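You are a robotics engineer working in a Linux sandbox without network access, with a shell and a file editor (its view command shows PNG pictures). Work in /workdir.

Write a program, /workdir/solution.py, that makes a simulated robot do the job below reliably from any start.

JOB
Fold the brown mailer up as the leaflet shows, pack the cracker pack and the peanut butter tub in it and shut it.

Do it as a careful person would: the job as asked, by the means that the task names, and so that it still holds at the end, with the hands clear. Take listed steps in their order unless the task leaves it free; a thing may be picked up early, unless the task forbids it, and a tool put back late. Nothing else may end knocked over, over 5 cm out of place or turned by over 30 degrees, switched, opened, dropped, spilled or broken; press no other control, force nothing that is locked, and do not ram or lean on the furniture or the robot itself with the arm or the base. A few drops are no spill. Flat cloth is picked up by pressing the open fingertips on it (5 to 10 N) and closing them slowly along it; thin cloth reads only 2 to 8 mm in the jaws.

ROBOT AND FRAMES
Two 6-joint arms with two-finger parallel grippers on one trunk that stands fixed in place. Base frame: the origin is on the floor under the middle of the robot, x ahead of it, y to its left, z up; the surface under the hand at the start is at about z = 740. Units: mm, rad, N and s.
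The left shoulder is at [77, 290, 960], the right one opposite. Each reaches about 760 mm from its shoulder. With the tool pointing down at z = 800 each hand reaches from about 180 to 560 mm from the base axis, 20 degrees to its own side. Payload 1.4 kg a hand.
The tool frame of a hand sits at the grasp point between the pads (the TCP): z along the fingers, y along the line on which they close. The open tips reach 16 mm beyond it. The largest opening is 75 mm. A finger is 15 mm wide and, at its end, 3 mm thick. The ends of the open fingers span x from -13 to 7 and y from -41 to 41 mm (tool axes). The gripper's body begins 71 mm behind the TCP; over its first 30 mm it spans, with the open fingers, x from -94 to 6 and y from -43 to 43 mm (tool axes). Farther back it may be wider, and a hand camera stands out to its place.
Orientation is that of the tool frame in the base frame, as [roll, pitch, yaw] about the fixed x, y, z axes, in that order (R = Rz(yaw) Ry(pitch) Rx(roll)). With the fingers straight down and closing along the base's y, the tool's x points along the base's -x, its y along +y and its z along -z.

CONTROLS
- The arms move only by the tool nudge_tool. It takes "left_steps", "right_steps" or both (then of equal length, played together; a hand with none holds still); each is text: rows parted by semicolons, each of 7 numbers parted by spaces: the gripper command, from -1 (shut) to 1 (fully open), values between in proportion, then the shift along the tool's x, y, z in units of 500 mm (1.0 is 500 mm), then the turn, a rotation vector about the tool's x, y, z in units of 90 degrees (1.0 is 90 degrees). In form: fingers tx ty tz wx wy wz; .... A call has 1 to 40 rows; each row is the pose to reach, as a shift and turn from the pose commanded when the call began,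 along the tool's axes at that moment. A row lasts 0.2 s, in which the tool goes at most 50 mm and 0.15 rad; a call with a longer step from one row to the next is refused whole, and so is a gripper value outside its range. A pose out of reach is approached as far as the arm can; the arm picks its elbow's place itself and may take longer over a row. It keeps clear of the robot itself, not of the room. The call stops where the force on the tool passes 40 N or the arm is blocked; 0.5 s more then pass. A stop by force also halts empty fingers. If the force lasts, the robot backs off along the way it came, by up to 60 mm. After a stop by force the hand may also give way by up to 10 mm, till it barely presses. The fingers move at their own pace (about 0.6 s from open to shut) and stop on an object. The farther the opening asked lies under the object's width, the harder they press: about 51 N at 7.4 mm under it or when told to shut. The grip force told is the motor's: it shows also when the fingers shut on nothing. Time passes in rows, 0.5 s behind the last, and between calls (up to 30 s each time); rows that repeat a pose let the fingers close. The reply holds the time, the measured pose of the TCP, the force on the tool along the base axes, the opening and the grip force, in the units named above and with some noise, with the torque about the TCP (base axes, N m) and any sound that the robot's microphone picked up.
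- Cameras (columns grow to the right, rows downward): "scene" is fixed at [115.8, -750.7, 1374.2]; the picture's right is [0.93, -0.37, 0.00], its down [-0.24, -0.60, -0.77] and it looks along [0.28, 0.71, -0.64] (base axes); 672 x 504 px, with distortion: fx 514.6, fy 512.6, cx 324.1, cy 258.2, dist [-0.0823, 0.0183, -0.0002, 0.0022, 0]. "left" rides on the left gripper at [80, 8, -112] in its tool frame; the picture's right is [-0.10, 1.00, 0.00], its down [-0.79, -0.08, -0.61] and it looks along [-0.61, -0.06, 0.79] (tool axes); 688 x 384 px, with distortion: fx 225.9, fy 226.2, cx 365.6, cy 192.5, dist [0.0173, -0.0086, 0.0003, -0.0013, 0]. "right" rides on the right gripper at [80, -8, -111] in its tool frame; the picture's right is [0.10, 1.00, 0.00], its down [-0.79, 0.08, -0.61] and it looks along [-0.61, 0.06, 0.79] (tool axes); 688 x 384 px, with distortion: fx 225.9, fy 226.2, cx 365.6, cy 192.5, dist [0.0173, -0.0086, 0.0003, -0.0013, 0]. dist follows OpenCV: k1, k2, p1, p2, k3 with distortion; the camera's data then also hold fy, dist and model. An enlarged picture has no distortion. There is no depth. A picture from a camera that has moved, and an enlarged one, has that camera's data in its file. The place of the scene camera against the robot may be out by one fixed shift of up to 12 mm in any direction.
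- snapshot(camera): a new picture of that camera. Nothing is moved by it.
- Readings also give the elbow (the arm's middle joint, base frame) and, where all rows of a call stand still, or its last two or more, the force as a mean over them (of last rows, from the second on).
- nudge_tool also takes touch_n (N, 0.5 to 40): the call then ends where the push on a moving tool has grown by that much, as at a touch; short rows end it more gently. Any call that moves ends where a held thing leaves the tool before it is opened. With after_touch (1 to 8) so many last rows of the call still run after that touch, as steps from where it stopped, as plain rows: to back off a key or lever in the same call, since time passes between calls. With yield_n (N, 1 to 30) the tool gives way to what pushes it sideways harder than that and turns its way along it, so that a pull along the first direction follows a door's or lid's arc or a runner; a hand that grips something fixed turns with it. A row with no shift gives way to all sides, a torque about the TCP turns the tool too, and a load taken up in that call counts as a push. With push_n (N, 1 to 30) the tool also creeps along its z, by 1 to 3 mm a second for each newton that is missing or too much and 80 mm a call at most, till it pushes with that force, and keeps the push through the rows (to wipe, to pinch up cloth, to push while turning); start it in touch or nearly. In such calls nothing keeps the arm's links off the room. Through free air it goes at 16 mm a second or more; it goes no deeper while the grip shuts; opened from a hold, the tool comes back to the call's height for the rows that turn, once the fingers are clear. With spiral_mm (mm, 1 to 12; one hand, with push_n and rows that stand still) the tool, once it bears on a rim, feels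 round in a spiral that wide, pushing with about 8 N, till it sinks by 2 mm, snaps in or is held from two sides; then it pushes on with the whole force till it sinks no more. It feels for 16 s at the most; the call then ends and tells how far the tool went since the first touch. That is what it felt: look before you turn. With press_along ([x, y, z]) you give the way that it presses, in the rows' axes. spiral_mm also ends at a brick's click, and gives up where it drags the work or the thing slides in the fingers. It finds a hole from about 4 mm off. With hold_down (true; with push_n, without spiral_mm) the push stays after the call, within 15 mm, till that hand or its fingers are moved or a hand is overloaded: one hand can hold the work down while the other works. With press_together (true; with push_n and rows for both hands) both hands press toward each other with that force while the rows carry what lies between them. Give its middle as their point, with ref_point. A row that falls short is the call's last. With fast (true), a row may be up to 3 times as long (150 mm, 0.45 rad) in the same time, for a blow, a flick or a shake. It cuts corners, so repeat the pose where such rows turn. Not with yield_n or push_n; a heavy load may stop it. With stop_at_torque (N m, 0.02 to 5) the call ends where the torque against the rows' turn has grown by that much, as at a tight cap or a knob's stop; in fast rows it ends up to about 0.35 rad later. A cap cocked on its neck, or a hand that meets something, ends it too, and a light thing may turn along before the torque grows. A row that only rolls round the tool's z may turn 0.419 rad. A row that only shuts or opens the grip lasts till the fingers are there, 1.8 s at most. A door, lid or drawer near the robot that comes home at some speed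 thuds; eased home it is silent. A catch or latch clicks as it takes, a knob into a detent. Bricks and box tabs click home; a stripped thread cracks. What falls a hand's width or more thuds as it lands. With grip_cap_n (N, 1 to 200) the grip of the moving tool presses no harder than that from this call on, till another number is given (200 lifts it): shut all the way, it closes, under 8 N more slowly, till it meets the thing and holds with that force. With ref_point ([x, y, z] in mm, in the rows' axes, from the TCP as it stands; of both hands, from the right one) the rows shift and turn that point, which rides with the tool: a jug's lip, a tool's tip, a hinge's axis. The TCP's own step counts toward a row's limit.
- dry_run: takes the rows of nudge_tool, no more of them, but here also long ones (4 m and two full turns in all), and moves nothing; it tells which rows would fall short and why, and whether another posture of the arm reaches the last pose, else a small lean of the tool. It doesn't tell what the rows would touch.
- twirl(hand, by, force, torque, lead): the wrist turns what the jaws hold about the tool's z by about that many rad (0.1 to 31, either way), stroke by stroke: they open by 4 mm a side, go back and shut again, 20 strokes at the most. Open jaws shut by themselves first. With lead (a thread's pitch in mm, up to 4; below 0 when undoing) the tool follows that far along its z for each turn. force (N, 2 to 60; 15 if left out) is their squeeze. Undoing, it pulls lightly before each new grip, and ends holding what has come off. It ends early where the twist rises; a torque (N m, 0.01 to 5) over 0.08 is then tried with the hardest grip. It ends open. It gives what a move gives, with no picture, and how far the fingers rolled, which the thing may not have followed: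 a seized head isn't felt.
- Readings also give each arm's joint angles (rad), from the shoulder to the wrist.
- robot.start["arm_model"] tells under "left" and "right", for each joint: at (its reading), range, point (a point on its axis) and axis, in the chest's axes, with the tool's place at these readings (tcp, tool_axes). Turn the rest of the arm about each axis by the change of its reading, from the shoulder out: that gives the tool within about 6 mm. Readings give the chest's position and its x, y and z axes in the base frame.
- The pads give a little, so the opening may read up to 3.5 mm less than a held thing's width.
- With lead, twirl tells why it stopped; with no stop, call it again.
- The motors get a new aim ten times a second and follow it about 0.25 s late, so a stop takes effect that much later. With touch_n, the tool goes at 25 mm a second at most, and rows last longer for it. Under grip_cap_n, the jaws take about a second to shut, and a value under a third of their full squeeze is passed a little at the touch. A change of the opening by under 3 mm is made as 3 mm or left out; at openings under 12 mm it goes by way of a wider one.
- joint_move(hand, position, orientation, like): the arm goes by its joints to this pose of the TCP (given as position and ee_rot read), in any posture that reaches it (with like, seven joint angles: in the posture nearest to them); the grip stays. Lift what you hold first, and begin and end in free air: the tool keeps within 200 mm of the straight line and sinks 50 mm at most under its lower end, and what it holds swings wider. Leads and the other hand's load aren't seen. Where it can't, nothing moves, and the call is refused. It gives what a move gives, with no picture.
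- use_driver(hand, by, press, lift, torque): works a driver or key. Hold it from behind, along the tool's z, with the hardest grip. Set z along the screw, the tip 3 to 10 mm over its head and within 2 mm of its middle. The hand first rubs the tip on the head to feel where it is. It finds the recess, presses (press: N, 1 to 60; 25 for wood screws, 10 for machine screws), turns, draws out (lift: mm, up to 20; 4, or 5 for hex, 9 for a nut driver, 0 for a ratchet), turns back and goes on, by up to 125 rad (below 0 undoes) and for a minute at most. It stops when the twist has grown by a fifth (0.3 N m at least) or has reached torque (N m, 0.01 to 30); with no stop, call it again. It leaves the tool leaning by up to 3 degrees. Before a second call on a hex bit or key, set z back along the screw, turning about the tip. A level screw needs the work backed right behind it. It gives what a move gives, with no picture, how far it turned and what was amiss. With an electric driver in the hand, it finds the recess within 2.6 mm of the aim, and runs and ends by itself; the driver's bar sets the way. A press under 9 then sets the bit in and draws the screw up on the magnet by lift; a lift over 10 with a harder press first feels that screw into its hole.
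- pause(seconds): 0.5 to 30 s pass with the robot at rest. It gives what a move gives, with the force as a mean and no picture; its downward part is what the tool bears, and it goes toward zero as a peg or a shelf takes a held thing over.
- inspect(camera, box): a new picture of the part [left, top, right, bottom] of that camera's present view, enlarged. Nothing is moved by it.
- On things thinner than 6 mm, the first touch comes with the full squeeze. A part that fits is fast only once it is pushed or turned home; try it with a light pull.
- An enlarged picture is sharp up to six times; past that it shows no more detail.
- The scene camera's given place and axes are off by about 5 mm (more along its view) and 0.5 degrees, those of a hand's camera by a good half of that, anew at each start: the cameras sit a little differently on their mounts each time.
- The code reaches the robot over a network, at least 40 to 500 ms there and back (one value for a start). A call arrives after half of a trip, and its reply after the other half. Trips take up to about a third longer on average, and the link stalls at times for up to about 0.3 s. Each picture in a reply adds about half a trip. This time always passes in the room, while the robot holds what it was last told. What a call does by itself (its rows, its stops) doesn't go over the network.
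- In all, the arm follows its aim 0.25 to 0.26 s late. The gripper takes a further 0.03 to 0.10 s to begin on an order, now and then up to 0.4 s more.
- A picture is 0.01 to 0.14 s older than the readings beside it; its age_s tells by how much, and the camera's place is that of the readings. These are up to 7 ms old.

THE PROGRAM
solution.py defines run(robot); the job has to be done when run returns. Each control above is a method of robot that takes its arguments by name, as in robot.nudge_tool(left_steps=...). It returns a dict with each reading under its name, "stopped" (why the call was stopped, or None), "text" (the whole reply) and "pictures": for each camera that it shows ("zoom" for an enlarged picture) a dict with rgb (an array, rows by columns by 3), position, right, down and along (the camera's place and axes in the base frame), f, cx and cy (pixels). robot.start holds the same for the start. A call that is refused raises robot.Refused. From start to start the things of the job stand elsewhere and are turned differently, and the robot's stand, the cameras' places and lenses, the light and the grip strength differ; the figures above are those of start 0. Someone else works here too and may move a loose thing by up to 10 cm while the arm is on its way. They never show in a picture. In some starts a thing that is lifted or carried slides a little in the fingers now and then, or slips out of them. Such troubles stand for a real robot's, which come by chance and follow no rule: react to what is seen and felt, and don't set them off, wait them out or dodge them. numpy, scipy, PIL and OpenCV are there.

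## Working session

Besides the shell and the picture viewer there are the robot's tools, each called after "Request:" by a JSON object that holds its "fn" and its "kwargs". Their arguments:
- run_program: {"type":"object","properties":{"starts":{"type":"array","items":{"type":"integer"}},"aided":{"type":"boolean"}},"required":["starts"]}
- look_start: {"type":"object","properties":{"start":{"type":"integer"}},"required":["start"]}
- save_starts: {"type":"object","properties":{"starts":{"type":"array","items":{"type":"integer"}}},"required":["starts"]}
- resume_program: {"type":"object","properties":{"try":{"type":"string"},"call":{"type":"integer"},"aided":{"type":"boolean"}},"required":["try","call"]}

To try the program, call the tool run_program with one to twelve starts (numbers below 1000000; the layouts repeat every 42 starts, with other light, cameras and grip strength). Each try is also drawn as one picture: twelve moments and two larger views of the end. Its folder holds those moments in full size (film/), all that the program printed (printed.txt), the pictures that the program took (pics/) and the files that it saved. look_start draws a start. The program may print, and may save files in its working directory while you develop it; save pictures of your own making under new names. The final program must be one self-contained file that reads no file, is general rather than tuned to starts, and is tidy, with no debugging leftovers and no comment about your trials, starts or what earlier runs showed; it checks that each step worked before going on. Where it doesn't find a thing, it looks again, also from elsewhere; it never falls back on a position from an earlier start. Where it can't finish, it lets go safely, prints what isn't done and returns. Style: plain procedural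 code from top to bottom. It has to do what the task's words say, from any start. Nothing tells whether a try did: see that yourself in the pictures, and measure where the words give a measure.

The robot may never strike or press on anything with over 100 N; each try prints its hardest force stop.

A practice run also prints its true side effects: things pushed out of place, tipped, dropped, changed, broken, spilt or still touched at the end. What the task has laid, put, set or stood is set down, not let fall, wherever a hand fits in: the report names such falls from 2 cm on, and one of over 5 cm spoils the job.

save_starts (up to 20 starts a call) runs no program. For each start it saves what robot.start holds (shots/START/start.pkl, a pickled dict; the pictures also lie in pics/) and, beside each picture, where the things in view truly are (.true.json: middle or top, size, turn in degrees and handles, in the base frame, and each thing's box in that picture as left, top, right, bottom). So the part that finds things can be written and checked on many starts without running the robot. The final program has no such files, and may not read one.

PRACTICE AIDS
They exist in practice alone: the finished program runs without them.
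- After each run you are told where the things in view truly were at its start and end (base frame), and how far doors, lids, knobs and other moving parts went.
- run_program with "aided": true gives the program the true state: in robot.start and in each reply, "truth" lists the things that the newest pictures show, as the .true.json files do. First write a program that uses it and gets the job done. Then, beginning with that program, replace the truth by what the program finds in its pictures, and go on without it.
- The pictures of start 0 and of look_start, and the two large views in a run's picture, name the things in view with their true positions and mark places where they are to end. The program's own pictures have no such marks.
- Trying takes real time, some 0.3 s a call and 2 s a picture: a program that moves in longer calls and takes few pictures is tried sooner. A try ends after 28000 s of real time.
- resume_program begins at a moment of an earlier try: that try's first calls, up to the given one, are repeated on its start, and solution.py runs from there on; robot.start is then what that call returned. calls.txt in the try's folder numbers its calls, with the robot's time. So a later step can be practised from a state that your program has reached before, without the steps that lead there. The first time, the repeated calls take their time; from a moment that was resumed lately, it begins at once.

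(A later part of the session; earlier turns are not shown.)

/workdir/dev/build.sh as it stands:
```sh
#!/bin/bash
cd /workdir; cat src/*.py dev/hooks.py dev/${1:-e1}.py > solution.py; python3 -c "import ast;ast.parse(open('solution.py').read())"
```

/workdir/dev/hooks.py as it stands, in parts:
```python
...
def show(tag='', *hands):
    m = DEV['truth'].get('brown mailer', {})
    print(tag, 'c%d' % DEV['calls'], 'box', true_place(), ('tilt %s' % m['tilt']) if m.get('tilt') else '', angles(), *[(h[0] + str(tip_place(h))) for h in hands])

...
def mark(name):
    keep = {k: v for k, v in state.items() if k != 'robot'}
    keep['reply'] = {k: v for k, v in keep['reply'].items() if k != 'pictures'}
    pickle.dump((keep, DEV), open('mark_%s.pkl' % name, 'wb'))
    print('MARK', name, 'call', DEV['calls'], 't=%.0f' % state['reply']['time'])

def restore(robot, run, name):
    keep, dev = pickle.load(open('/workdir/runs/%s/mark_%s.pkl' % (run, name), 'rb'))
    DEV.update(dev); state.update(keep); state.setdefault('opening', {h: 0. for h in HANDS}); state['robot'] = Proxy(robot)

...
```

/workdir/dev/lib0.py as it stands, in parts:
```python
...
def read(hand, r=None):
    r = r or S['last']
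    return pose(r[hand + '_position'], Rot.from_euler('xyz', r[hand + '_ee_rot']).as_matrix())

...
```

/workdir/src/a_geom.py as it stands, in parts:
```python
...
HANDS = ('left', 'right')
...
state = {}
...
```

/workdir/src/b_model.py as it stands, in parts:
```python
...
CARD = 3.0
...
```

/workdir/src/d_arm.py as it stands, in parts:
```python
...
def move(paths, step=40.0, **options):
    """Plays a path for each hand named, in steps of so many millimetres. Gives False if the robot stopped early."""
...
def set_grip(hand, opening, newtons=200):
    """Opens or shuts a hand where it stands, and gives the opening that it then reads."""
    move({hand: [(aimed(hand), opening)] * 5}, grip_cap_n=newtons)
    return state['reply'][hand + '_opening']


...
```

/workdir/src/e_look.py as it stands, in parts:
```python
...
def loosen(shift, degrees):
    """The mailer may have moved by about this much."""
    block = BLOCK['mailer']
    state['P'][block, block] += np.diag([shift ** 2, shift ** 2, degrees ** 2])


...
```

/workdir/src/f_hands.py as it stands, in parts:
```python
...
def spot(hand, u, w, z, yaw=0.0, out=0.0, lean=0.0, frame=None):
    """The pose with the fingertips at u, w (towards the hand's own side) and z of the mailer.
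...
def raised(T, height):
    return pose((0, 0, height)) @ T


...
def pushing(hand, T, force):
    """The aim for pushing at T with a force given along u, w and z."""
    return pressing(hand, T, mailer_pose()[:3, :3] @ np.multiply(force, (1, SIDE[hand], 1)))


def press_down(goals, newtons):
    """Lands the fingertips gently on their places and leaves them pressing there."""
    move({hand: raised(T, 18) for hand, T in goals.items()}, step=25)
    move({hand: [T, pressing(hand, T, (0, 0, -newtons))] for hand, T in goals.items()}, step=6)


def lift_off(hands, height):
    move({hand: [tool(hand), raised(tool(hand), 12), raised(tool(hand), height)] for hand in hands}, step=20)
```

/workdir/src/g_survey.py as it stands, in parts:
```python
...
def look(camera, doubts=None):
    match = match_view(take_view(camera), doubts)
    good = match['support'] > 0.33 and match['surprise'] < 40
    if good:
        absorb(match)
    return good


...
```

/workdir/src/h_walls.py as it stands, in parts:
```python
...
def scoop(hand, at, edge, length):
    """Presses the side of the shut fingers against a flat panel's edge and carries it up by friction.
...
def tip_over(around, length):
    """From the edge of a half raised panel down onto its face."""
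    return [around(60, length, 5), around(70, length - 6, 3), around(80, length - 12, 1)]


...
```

```bash
cd /workdir
python3 - <<'E'
s=open('/workdir/src/h_walls.py').read()
s+='''

def hold_floor(hand, newtons=20):
    hold = spot(hand, 10, 25, CARD, 20, 15)
    move({hand: (raised(hold, 95), 0)})
    press_down({hand: hold}, newtons)


def fold_front_wall(hand):
    """Folds the front wall right over onto the floor, from where it springs back to upright."""
    def at(s, z):
        return spot(hand, -s, 70, z, 90, np.interp(s, (70, 130), (25, 8)), np.interp(s, (110, 135), (0, -8)))

    move({hand: (at(148, 95), 0)})
    around = scoop(hand, at, 134.5, 68)
    if around:
        flat = at(18, 8)
        move({hand: tip_over(around, 68) + [around(degrees, 50) for degrees in range(95, 160, 15)]
              + [flat, pushing(hand, flat, (0, 0, -6))]}, step=7)
        move({hand: [flat, at(22, 45), at(40, 95)]}, step=15)
    else:
        lift_off([hand], 95)


def fold_front_ear(hand):
    """Sweeps a front ear round with one finger of the open hand and squeezes it against the wall."""
    def finger_at(u, w, z=25, opening=70):
        return spot(hand, u - opening / 2, w, z, 90, 25), opening

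    move({hand: [finger_at(-60, 120, 95), finger_at(-88, 146, 85), finger_at(-88, 146)]}, step=30)
    sweep = [(-55, 146), (-35, 132), (-24, 112), (-24, 92), (-32, 72), (-40, 62)]
    move({hand: [finger_at(u, w) for u, w in sweep] + [finger_at(-58, 62, opening=8)]}, step=8)
    set_grip(hand, 0, 15)
    move({hand: [finger_at(-45, 62, opening=36)] * 2 + [finger_at(-45, 66, 95, 36)]}, step=15)
'''
open('/workdir/src/h_walls.py','w').write(s)
E
cat > dev/e1.py <<'E'

def run(robot):
    restore(robot,'028_start16','pre')
    state['folds']['back']=36; state['x'][66]+=35; loosen(12,6)
    move({k:(spot(k,0,140,120,30,10,10),0) for k in HANDS})
    D={'left back ear':4,'right back ear':4,'back':6}
    look('left',D); look('right',D)
    hold_floor('left')
    fold_front_wall('right'); show('front'); state['folds']['front']=90
    mark('front')
    fold_front_ear('right'); show('ear')
    lift_off(['left'],100); move({k:spot(k,-20,140,110,60,20) for k in HANDS})
    hold_floor('right')
    fold_front_ear('left'); show('ear')
    lift_off(['right'],100)
    move({k:(spot(k,30,140,130,10,10,0),0) for k in HANDS})
    state['folds'].update({'left front ear':91,'right front ear':91}); D.update({'left front ear':8,'right front ear':8,'front':6}); loosen(3,2)
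    look('left',D); look('right',D); show()
    mark('fronts')
E
dev/build.sh
```

```text
(no output)
```

Request:
{"fn": "resume_program", "kwargs": {"try": "028_start16", "call": 67, "aided": true}}

```text
start 16: the program ran to its end; ended at 172 s after 27 calls; force stops 0; side effects: none; picture: runs/030_start16/film.png
truly, at the start (base frame, mm): brown mailer middle [317.0, -63.0, 741.0], turned -121.0 degrees; cracker pack middle [428.0, -468.0, 749.0], turned 176.0 degrees; brown mailer inside top [321.0, -65.0, 743.0], turned -121.0 degrees; peanut butter tub middle [460.0, 274.0, 752.0], turned -111.0 degrees; brown mailer left front ear middle [302.0, 104.0, 741.0], turned to -0.0 degrees (shut 90.0, open 0.0); brown mailer left outer wall middle [392.0, 60.0, 741.0], turned to 0.0 degrees (shut 90.0, open 0.0); brown mailer left wall top middle [411.0, 92.0, 741.0], turned to 0.0 degrees (shut 90.0, open 0.0); brown mailer left inner wall middle [431.0, 124.0, 741.0], turned to 0.0 degrees (shut 90.0, open 0.0); brown mailer front wall middle [231.0, -10.0, 741.0], turned to 0.0 degrees (shut 90.0, open 0.0); brown mailer right outer wall middle [243.0, -185.0, 741.0], turned to 0.0 degrees (shut 90.0, open 0.0); brown mailer right back ear middle [333.0, -230.0, 741.0], turned to 0.0 degrees (shut 90.0, open 0.0); brown mailer left back ear middle [473.0, 1.0, 741.0], turned to 0.0 degrees (shut 90.0, open 0.0); brown mailer right wall top middle [223.0, -217.0, 741.0], turned to 0.0 degrees (shut 90.0, open 0.0); brown mailer right inner wall middle [204.0, -249.0, 741.0], turned to 0.0 degrees (shut 90.0, open 0.0); brown mailer right front ear middle [162.0, -126.0, 741.0], turned to -0.0 degrees (shut 90.0, open 0.0); brown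 mailer back wall middle [404.0, -115.0, 741.0], turned to -0.0 degrees (shut 90.0, open 0.0)
truly, at the end (base frame, mm): brown mailer middle [363.0, -48.0, 741.0], turned -89.0 degrees; cracker pack middle [428.0, -468.0, 749.0], turned 176.0 degrees; brown mailer inside top [367.0, -48.0, 743.0], turned -89.0 degrees; peanut butter tub middle [460.0, 274.0, 752.0], turned -111.0 degrees; brown mailer right back ear middle [441.0, -151.0, 785.0], turned to 90.7 degrees (shut 90.0, open 0.0); brown mailer left back ear middle [437.0, 59.0, 785.0], turned to 88.8 degrees (shut 90.0, open 0.0); brown mailer right outer wall middle [366.0, -191.0, 742.0], turned to 0.0 degrees (shut 90.0, open 0.0); brown mailer right wall top middle [366.0, -229.0, 742.0], turned to 0.1 degrees (shut 90.0, open 0.0); brown mailer left outer wall middle [360.0, 95.0, 742.0], turned to 0.0 degrees (shut 90.0, open 0.0); brown mailer left wall top middle [360.0, 133.0, 742.0], turned to 0.3 degrees (shut 90.0, open 0.0); brown mailer right inner wall middle [367.0, -266.0, 742.0], turned to -0.0 degrees (shut 90.0, open 0.0); brown mailer left inner wall middle [359.0, 170.0, 742.0], turned to -0.0 degrees (shut 90.0, open 0.0); brown mailer left lid wing middle [538.0, 78.0, 819.0], turned to 0.1 degrees (shut 90.0, open 0.0); brown mailer right lid wing middle [542.0, -168.0, 819.0], turned to 0.1 degrees (shut 90.0, open 0.0); brown mailer right front ear middle [266.0, -185.0, 742.0], turned to 0.0 degrees (shut 90.0, open 0.0); brown mailer left front ear middle [261.0, 85.0, 742.0], turned to 0.0 degrees (shut 90.0, open 0.0)
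truly, parts that move: brown mailer left front ear turns from 90 (shut) to 0 (open) degrees: -0 at the start, -0 to -0 on the way, 0 at the end; brown mailer left outer wall turns from 90 (shut) to 0 (open) degrees: 0 at the start, 0 to 0 on the way, 0 at the end; brown mailer left wall top turns from 90 (shut) to 0 (open) degrees: 0 at the start, 0 to 0.3 on the way, 0.3 at the end; brown mailer left inner wall turns from 90 (shut) to 0 (open) degrees: 0 at the start, 0 to 0 on the way, -0 at the end; brown mailer front wall turns from 90 (shut) to 0 (open) degrees: 0 at the start, 0 to 0.1 on the way, 0.1 at the end; brown mailer right outer wall turns from 90 (shut) to 0 (open) degrees: 0 at the start, 0 to 0 on the way, 0 at the end; brown mailer right back ear turns from 90 (shut) to 0 (open) degrees: 0 at the start, 0 to 90.7 on the way, 90.7 at the end; brown mailer left back ear turns from 90 (shut) to 0 (open) degrees: 0 at the start, 0 to 88.8 on the way, 88.8 at the end
  look 69 left ok sup 0.62 surp 2 est-true [-5.9  3.8  1.1] lbe=88(89) rbe=91(91) B=34(35)
  look 70 right ok sup 0.56 surp 3 est-true [-5.5  4.7  1.3] lbe=88(89) rbe=91(91) B=34(35)
  REACH call 77 ["right hand out of reach, approached as far as the arm can: row 5 (row 5: the arm would meet the robot's body; short by 6.0 mm and 0.0 rad)"]
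front c77 box [363. -48.   1.]  B=35 lbe=89 rbe=91
MARK front call 77 t=133
ear c81 box [363. -48.   1.]  B=35 lbe=89 rbe=91
ear c90 box [363. -48.   1.]  B=35 lbe=89 rbe=91
  look 93 left ok sup 0.39 surp 0 est-true [-4.5  4.4  1.3] lbe=88(89) rbe=91(91) B=35(35) lfe=101(0) rfe=90(0) F=91(0)
  look 94 right ok sup 0.38 surp 0 est-true [-4.7  4.2  1.2] lbe=87(89) rbe=90(91) B=35(35) lfe=96(0) rfe=98(0) F=92(0)
 c94 box [363. -48.   1.]  B~35 lbe=89 rbe=91
MARK fronts call 94 t=172
```

```bash
cd /workdir; ls; ls src dev runs | head -100; wc -l src/*.py dev/*.py
```

```text
dev
pics
runs
shots
solution.py
src
start0
dev:
build.sh
cal1.py
cal2.py
cal3.py
cal_013_start1.pkl
cal_013_start13.pkl
cal_013_start3.pkl
draw.py
e1.py
hooks.py
lib0.py
mont.py
mos.py
rect.py
t_find.py
tools.py

runs:
002_start0
003_start0
004_start13
005_start1
006_start1
007_start1
008_start1
009_start1
010_start1
011_start1
012_start1
013_start1
013_start13
013_start3
014_start16
015_start16
016_start16
017_start16
018_start16
019_start16
020_start16
021_start16
022_start16
023_start16
024_start16
025_start16
026_start16
027_start16
028_start16
029_start16
030_start16

src:
a_geom.py
b_model.py
c_vision.py
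d_arm.py
e_look.py
f_hands.py
g_survey.py
h_walls.py
   56 src/a_geom.py
  140 src/b_model.py
  166 src/c_vision.py
  178 src/d_arm.py
  131 src/e_look.py
   58 src/f_hands.py
   57 src/g_survey.py
  116 src/h_walls.py
   31 dev/cal1.py
   58 dev/cal2.py
   55 dev/cal3.py
   63 dev/draw.py
   19 dev/e1.py
  134 dev/hooks.py
  147 dev/lib0.py
   13 dev/mont.py
   16 dev/mos.py
   16 dev/rect.py
   18 dev/t_find.py
   31 dev/tools.py
 1503 total
```

```bash
cd /workdir; cat src/a_geom.py src/b_model.py src/d_arm.py
```

```text
import cv2
import numpy as np
from scipy.spatial.transform import Rotation

HANDS = ('left', 'right')
SIDE = {'left': 1.0, 'right': -1.0}
TABLE = 740.0
DOWN = np.diag([-1.0, 1.0, -1.0])
TIP = np.array([-3.0, 0.0, 16.0])
state = {}


# ---------------------------------------------------------------- poses

def pose(position=(0, 0, 0), rotation=np.eye(3)):
    T = np.eye(4)
    T[:3, :3], T[:3, 3] = rotation, position
    return T


def turn(axes, *degrees):
    """Rotation about the fixed axes named, in that order."""
    return Rotation.from_euler(axes, degrees if len(axes) > 1 else degrees[0], degrees=True).as_matrix()


def spin(vector):
    return cv2.Rodrigues(np.asarray(vector, float))[0]


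def rotvec(R):
    return Rotation.from_matrix(R).as_rotvec()


def inverse(T):
    return pose(-T[:3, :3].T @ T[:3, 3], T[:3, :3].T)


def carry(T, points):
    return np.asarray(points, float) @ T[:3, :3].T + T[:3, 3]


def between(A, B, t):
    return pose(A[:3, 3] + t * (B[:3, 3] - A[:3, 3]), A[:3, :3] @ spin(t * rotvec(A[:3, :3].T @ B[:3, :3])))


def apart(A, B):
    return np.linalg.norm(A[:3, 3] - B[:3, 3]), np.linalg.norm(rotvec(A[:3, :3].T @ B[:3, :3]))


def twist(T):
    return np.r_[T[:3, 3], rotvec(T[:3, :3])]


def untwist(x):
    return pose(x[:3], spin(x[3:6]))


# ---------------------------------------------------------------- the mailer
# Mailer frame: origin under the middle of the floor panel, u towards the lid, v to the left, z up.

CARD = 3.0


def both_halves(half):
    return half + [(u, -v) for u, v in half[::-1]]


def make_panels():
    """name: (parent, point on the crease, its axis, outline in the flat blank)."""
    notch = [(-134.5 + 10.5 * np.cos(a), 10.5 * np.sin(a)) for a in np.radians([15, 45, 70, 90])]
    corner = [(304.7 + 20 * np.sin(a), 72 + 20 * np.cos(a)) for a in np.radians([0, 30, 60, 90])]
    panels = {
        'floor': (None, (0, 0), (0, 0), both_halves([(-66.5, 108.3), (66.5, 108.3)])),
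        'front': ('floor', (-66.5, 0), (0, 1), both_halves(notch + [(-134.5, 105), (-66.5, 105)])),
        'back': ('floor', (66.5, 0), (0, -1), both_halves([(66.5, 105), (135.5, 105)])),
        'lid': ('back', (135.5, 0), (0, -1), both_halves([(135.5, 97), (264, 97)])),
        'flap': ('lid', (264, 0), (0, -1), both_halves([(264, 92)] + corner))}
    ear = [(68.5, 105), (68.5, 162.5), (72.5, 166.5), (117, 166.5), (129.5, 141), (132, 105)]
    inner = [(62.5, 184.1), (60.5, 250), (48, 250), (45.5, 253), (24.5, 253), (22, 250)]
    wing = [(136.5, 97), (138, 106), (143, 117), (152, 128), (165, 139), (178, 148), (191, 156), (235, 156), (256, 97)]
    for hand, s in SIDE.items():
        for name, parent, v, outline in (
                ('front ear', 'front', 105, [(-u, v) for u, v in ear]),
                ('back ear', 'back', 105, ear),
                ('outer', 'floor', 108.3, [(-67.3, 108.3), (-67.3, 177.3), (67.3, 177.3), (67.3, 108.3)]),
                ('top', hand + ' outer', 177.3, [(-62.5, 177.3), (-62.5, 184.1), (62.5, 184.1), (62.5, 177.3)]),
                ('inner', hand + ' top', 184.1, inner + [(-u, v) for u, v in inner[::-1]]),
                ('wing', 'lid', 97, wing)):
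            panels[hand + ' ' + name] = (parent, (0, s * v), (s, 0), [(a, s * b) for a, b in outline])
    return panels


PANELS = make_panels()
NAMES = list(PANELS)
SLOTS = [[(a * 21, b * 99), (a * 49, b * 99), (a * 49, b * 103.5), (a * 21, b * 103.5)] for a in (1, -1) for b in (1, -1)]


def panel_poses(folds):
    """Where each panel is in the mailer frame, for crease angles in degrees."""
    poses = {'floor': np.eye(4)}
    for name in NAMES[1:]:
        parent, point, axis, _ = PANELS[name]
        R, p = spin(np.radians(folds.get(name, 0.0)) * np.r_[axis, 0.0]), np.r_[point, CARD / 2]
        poses[name] = poses[parent] @ pose(p - R @ p, R)
    return poses


def make_rim(spacing=5.0):
    """Points along all panel rims: panel, place, outward normal, and the crease it lies on (0: a cut edge)."""
    rows = []
    for k, name in enumerate(NAMES):
        creases = [(j, PANELS[n]) for j, n in enumerate(NAMES) if j and name in (n, PANELS[n][0])]
        for loop, sign in [(PANELS[name][3], 1)] + [(slot, -1) for slot in SLOTS if k == 0]:
            loop = np.array(loop, float)
            sign *= np.sign(cv2.contourArea(loop.astype(np.float32), oriented=True))
            for a, b in zip(loop, np.roll(loop, -1, 0)):
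                length = np.linalg.norm(b - a)
                count = int(round(length / (spacing if len(loop) > 4 or length > 30 else spacing / 2)))
                normal = sign * np.array([b[1] - a[1], a[0] - b[0]]) / length
                for p in a + np.outer((np.arange(count) + 0.5) / max(count, 1), b - a):
                    on = [j for j, (_, point, axis, _) in creases
                          if abs((p - point) @ normal) < 0.2 and abs(normal @ axis) < 0.01]
                    rows.append(np.r_[k, p, normal, on[0] if on else 0])
    rows = np.array(rows)
    zeros = np.zeros((len(rows), 1))
    return rows[:, 0].astype(int), np.c_[rows[:, 1:3], zeros], np.c_[rows[:, 3:5], zeros], rows[:, 5].astype(int)


def make_sheet():
    """Map of the flat blank, 2 cells a millimetre, holding each panel's number plus one."""
    sheet = np.zeros((1100, 1100), np.uint8)
    for k, name in enumerate(NAMES):
        cv2.fillPoly(sheet, [np.int32((np.array(PANELS[name][3]) + (160, 275)) * 32)], k + 1, shift=4)
    return sheet


RIM_PANEL, RIM_POINT, RIM_NORMAL, RIM_CREASE = make_rim()
SHEET = make_sheet()


def hangs_on(name, crease):
    return name is not None and (name == crease or hangs_on(PANELS[name][0], crease))


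def first_hit(eye, points, poses, skip=None):
    """For rays from eye through points: the share of the way at which card is met, and which panel (-1: none)."""
    nearest, panel = np.full(len(points), np.inf), np.full(len(points), -1)
    for k, name in enumerate(NAMES):
        back = inverse(poses[name])
        e, ray = carry(back, eye), (points - eye) @ back[:3, :3].T
        for level in (0.3, CARD - 0.3):
            t = (level - e[2]) / np.where(np.abs(ray[:, 2]) < 1e-6, 1e-6, ray[:, 2])
            cell = np.clip((e[:2] + t[:, None] * ray[:, :2] + (160, 275)) * 2 + 0.5, 0, 1099).astype(int)
            hit = (SHEET[cell[:, 1], cell[:, 0]] == k + 1) & (t > 0) & (t < nearest)
            if skip is not None:
                hit &= skip != k
            nearest[hit], panel[hit] = t[hit], k
    return nearest, panel


def visible_edges(eye, folds):
    """The rim points that show as edges from eye: panel, place in the blank, and direction in the blank."""
    poses = panel_poses(folds)
    stack = np.array([poses[n] for n in NAMES])
    local_eye = np.array([carry(inverse(T), eye) for T in stack])[RIM_PANEL]
    side_seen = ((local_eye - RIM_POINT) * RIM_NORMAL).sum(1) > 0
    bent = np.array([True] + [abs(folds.get(n, 0.0)) > 40 for n in NAMES[1:]])[RIM_CREASE]
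    chosen, points = [], []
    for level, face_seen in ((CARD, local_eye[:, 2] > CARD), (0.0, local_eye[:, 2] < 0)):
        index = np.nonzero((face_seen | side_seen) & bent & ((RIM_CREASE == 0) | (level == 0)))[0]
        chosen.append(index)
        points.append(RIM_POINT[index] + (0, 0, level))
    chosen, points = np.concatenate(chosen), np.vstack(points)
    panel = RIM_PANEL[chosen]
    placed = np.einsum('nij,nj->ni', stack[panel, :3, :3], points) + stack[panel, :3, 3]
    share = first_hit(eye, placed, poses, skip=panel)[0]
    free = (1 - share) * np.linalg.norm(placed - eye, axis=1) < 1.0
    return panel[free], points[free], np.cross((0, 0, 1), RIM_NORMAL[chosen[free]])


# ---------------------------------------------------------------- the hand

def hand_parts(opening):
    """Corners of the convex pieces of a hand, in its tool frame."""
    def block(x, y, z):
        return [(a, b, c) for a in x for b in y for c in z]

    parts = [block((-94, 7), (-46, 46), (-72, -101)), block((-80, -8), (-35, 35), (-101, -260)),
             block((-10, 105), (-25, 25), (-135, -100))]
    for s in (1, -1):
        def layer(x, thickness, z):
            return block(x, (s * opening / 2, s * (opening / 2 + thickness)), (z,))
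        neck, root = layer((-22, 6), 7, -17), layer((-62, 7), 21, -52)
        parts += [layer((-8, 3), 3, 16) + neck, neck + root, root + layer((-94, 7), 23, -64) + layer((-94, 7), 23, -73)]
    return [np.array(part, float) for part in parts]


# ---------------------------------------------------------------- the arms
# state['x'] holds all that is estimated from pictures, state['P'] its covariance: for each arm its joint offsets,
# sag, joint gains, base and camera mount errors; the scene camera's error; the mailer's x, y and turn.

JOINT_RANGE = np.array([[-2.58, 2.58], [-1.535, 2.059], [0.035, 3.054], [-1.535, 1.535], [0.035, 3.106], [-2.059, 2.059]])
JOINT_STIFFNESS = np.array([80, 80, 80, 10, 10, 10.0])
LINK_WEIGHT = np.array([14.4, 9.6, 4.6, 3.9, 7.8])
STRAIGHT_ELBOW = 0.45
WRIST_TO_TCP = np.array([44.0, 0.0, 166.3])
BLOCK = {'left': slice(0, 30), 'right': slice(30, 60), 'scene': slice(60, 66), 'mailer': slice(66, 69)}
MM_DEG = np.array([1, 1, 1, np.pi / 180, np.pi / 180, np.pi / 180])
ARM_MEAN = np.r_[np.zeros(6), 0, 0.05, 0.12, 0.4, 0.4, 0.4, np.zeros(18)]
ARM_SPREAD = np.r_[1, 1.5, 1.5, 3, 2.5, 3.5, 0.01, 0.08, 0.1, 0.4, 0.6, 0.6, 0.5, 0.4, 0.6, 0.6, 0.4, 0.2,
                   4, 4, 3, 0.4, 0.7, 0.1, 2, 2, 2, 0.3, 0.3, 0.3]


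class Failure(Exception):
    pass


def arm_chain(hand, q):
    """The tool's pose at joint angles q, with a point on each joint's axis and that axis."""
    s = SIDE[hand]
    R, p, points, axes = np.eye(3), np.array([60, 300 * s, 960.0]), [], []
    for link, axis, angle in (((0, 0, 0), (0, 0, -s), q[0]), ((20, 0, 0), (0, 1, 0), q[1]),
                              ((0, 0, 264), (0, 1, 0), q[2]), ((-60, 0, 245), (0, 1, 0), q[3] - np.pi / 2),
                              ((74, 0, 0), (0, 0, s), q[4] - np.pi / 2), ((0, 0, 0), (-s, 0, 0), q[5])):
        p = p + R @ link
        points.append(p)
        axes.append(R @ axis)
        R = R @ spin(np.multiply(axis, angle))
    R = R @ [[0, 0, 1], [0, 1, 0], [-1, 0, 0]]
    return pose(p + R @ WRIST_TO_TCP, R), np.array(points), np.array(axes)


def joints_for(hand, T):
    """Joint angles that give the tool pose T, or come as near as the arm's length allows."""
    s = SIDE[hand]
    wrist = T[:3, 3] - T[:3, :3] @ WRIST_TO_TCP - (60, 300 * s, 960)
    heading = np.arctan2(wrist[1], wrist[0])
    R = spin([0, 0, -heading]) @ T[:3, :3]
    pitch, swing = np.arctan2(-R[2, 2], R[0, 2]), np.arcsin(np.clip(R[1, 2], -1, 1))
    across = (spin([0, pitch, 0]) @ spin([0, 0, swing])).T @ R[:, 1]
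    out, up = np.hypot(*wrist[:2]) - 20 - 74 * np.cos(pitch), wrist[2] + 74 * np.sin(pitch)
    upper, fore = 264.0, np.hypot(245, 60)
    elbow = np.arccos(np.clip((out ** 2 + up ** 2 - upper ** 2 - fore ** 2) / (2 * upper * fore), -1, 0.99))
    shoulder = np.arctan2(out, up) - np.arctan2(fore * np.sin(elbow), upper + fore * np.cos(elbow))
    elbow += np.arctan2(60, 245)
    return np.array([-s * heading, shoulder, elbow, pitch - shoulder - elbow + np.pi / 2, np.pi / 2 + s * swing,
                     -s * np.arctan2(across[2], across[1])])


def joint_margin(hand, T):
    q = joints_for(hand, T)
    return min((q - JOINT_RANGE[:, 0]).min(), (JOINT_RANGE[:, 1] - q).min(), q[2] - STRAIGHT_ELBOW)


def joint_errors(hand, q, errors):
    T, p, axes = arm_chain(hand, q)
    centres = np.array([(p[1] + p[2]) / 2, (p[2] + p[3]) / 2, (p[3] + p[4]) / 2, p[4], carry(T, (-30, 0, -100))])
    lever = (centres[None] - p[:, None]) / 1000
    load = np.triu(lever[..., 0] * axes[:, 1:2] - lever[..., 1] * axes[:, :1], -1) @ LINK_WEIGHT
    return np.radians(errors[0] + errors[1] * load + errors[2] * (q - (0.5, 0.5, 1.5, 0.8, 1.5, 0.5)))


def base_error(hand, errors):
    base = pose((60, 300 * SIDE[hand], 960))
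    return base @ untwist(errors[3] * MM_DEG) @ inverse(base)


def true_tool(hand, reading, x=None):
    """Where the tool truly is when the robot reads this pose."""
    errors, q = (state['x'] if x is None else x)[BLOCK[hand]].reshape(5, 6), joints_for(hand, reading)
    return base_error(hand, errors) @ arm_chain(hand, q + joint_errors(hand, q, errors))[0]


def reading_for(hand, T):
    """The pose to command so that the tool truly gets to T."""
    errors = state['x'][BLOCK[hand]].reshape(5, 6)
    goal = joints_for(hand, inverse(base_error(hand, errors)) @ T)
    q = goal - joint_errors(hand, goal - joint_errors(hand, goal, errors), errors)
    return arm_chain(hand, np.clip(q, JOINT_RANGE[:, 0] + 0.015, JOINT_RANGE[:, 1] - 0.015))[0]


def pressing(hand, T, force):
    """The pose to aim at so that the soft arm, with its tip held at T, pushes with this force (base axes)."""
    q = joints_for(hand, T)
    _, points, axes = arm_chain(hand, q)
    torques = np.cross(axes, (carry(T, TIP) - points) / 1000) @ force
    return arm_chain(hand, q + torques / JOINT_STIFFNESS)[0]


def reading(hand):
    reply = state['reply']
    return pose(reply[hand + '_position'], Rotation.from_euler('xyz', reply[hand + '_ee_rot']).as_matrix())


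def tool(hand):
    return true_tool(hand, reading(hand))


def aimed(hand):
    return true_tool(hand, state['command'][hand])


def begin(robot):
    state.update(robot=robot, reply=robot.start, opening={hand: 75.0 for hand in HANDS}, folds={},
                 x=np.r_[ARM_MEAN, ARM_MEAN, np.zeros(6), 360, 0, 0], random=np.random.default_rng(0),
                 P=np.diag(np.r_[ARM_SPREAD, ARM_SPREAD, 8, 8, 8, 0.5, 0.5, 0.5, 70, 90, 30] ** 2))
    state['command'] = {hand: reading(hand) for hand in HANDS}
    state['mount'] = {hand: inverse(reading(hand)) @ given_pose(robot.start['pictures'][hand]) for hand in HANDS}


# ---------------------------------------------------------------- moving

def plan_rows(paths, step):
    """One command and opening a row, taking the hands together through their lists of true poses and openings."""
    rows = {hand: [(state['command'][hand], state['opening'][hand])] for hand in paths}
    at = {hand: (aimed(hand), state['opening'][hand]) for hand in paths}
    for k in range(max(len(path) for path in paths.values())):
        to = {hand: path[min(k, len(path) - 1)] for hand, path in paths.items()}
        gaps = np.array([apart(at[hand][0], to[hand][0]) for hand in paths])
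        count = max(1, int(np.ceil((gaps / (step, min(0.13, step / 100))).max() - 0.01)))
        for share in np.arange(1, count + 1) / count:
            goals = {hand: reading_for(hand, between(at[hand][0], to[hand][0], share)) for hand in paths}
            parts = int(max(np.divide(apart(rows[hand][-1][0], T), (48, 0.145)).max() for hand, T in goals.items())) + 1
            for hand, T in goals.items():
                opening = at[hand][1] + share * (to[hand][1] - at[hand][1])
                rows[hand] += [(between(rows[hand][-1][0], T, (i + 1) / parts), opening) for i in range(parts)]
        at = to
    return {hand: line[1:] for hand, line in rows.items()}


def with_openings(hand, path):
    """A pose, or a list of poses and (pose, opening) pairs, as a list of pairs."""
    opening, pairs = state['opening'][hand], []
    for item in path if isinstance(path, list) else [path]:
        T, opening = item if isinstance(item, tuple) else (item, opening)
        pairs.append((T, opening))
    return pairs


def move(paths, step=40.0, **options):
    """Plays a path for each hand named, in steps of so many millimetres. Gives False if the robot stopped early."""
    rows = plan_rows({hand: with_openings(hand, path) for hand, path in paths.items()}, step)
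    for first in range(0, len(next(iter(rows.values()))), 40):
        steps = {}
        for hand, line in rows.items():
            back = inverse(state['command'][hand])
            numbers = [np.r_[opening / 37.5 - 1, twist(back @ T) / np.repeat([500, np.pi / 2], 3)]
                       for T, opening in line[first:first + 40]]
            steps[hand + '_steps'] = '; '.join(' '.join('%.5f' % n for n in row) for row in numbers)
        reply = state['reply'] = state['robot'].nudge_tool(**steps, **options)
        for hand, line in rows.items():
            state['command'][hand], state['opening'][hand] = line[first:first + 40][-1]
        for hand in HANDS:
            if reply['stopped'] or hand + ' hand out of reach' in reply['text']:
                state['command'][hand] = reading(hand)
        if reply['stopped']:
            return False
    return True


def set_grip(hand, opening, newtons=200):
    """Opens or shuts a hand where it stands, and gives the opening that it then reads."""
    move({hand: [(aimed(hand), opening)] * 5}, grip_cap_n=newtons)
    return state['reply'][hand + '_opening']


def settle(goals, tolerance=1.5, tries=3):
    """Works off the joints' friction: corrects the aim till the fingertips stand at their goals."""
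    for _ in range(tries):
        misses = {hand: carry(goal, TIP) - carry(tool(hand), TIP) for hand, goal in goals.items()}
        off = {hand: miss for hand, miss in misses.items() if np.linalg.norm(miss) > tolerance}
        if not off:
            return
        move({hand: pose(0.8 * np.clip(miss, -8, 8)) @ aimed(hand) for hand, miss in off.items()})
```

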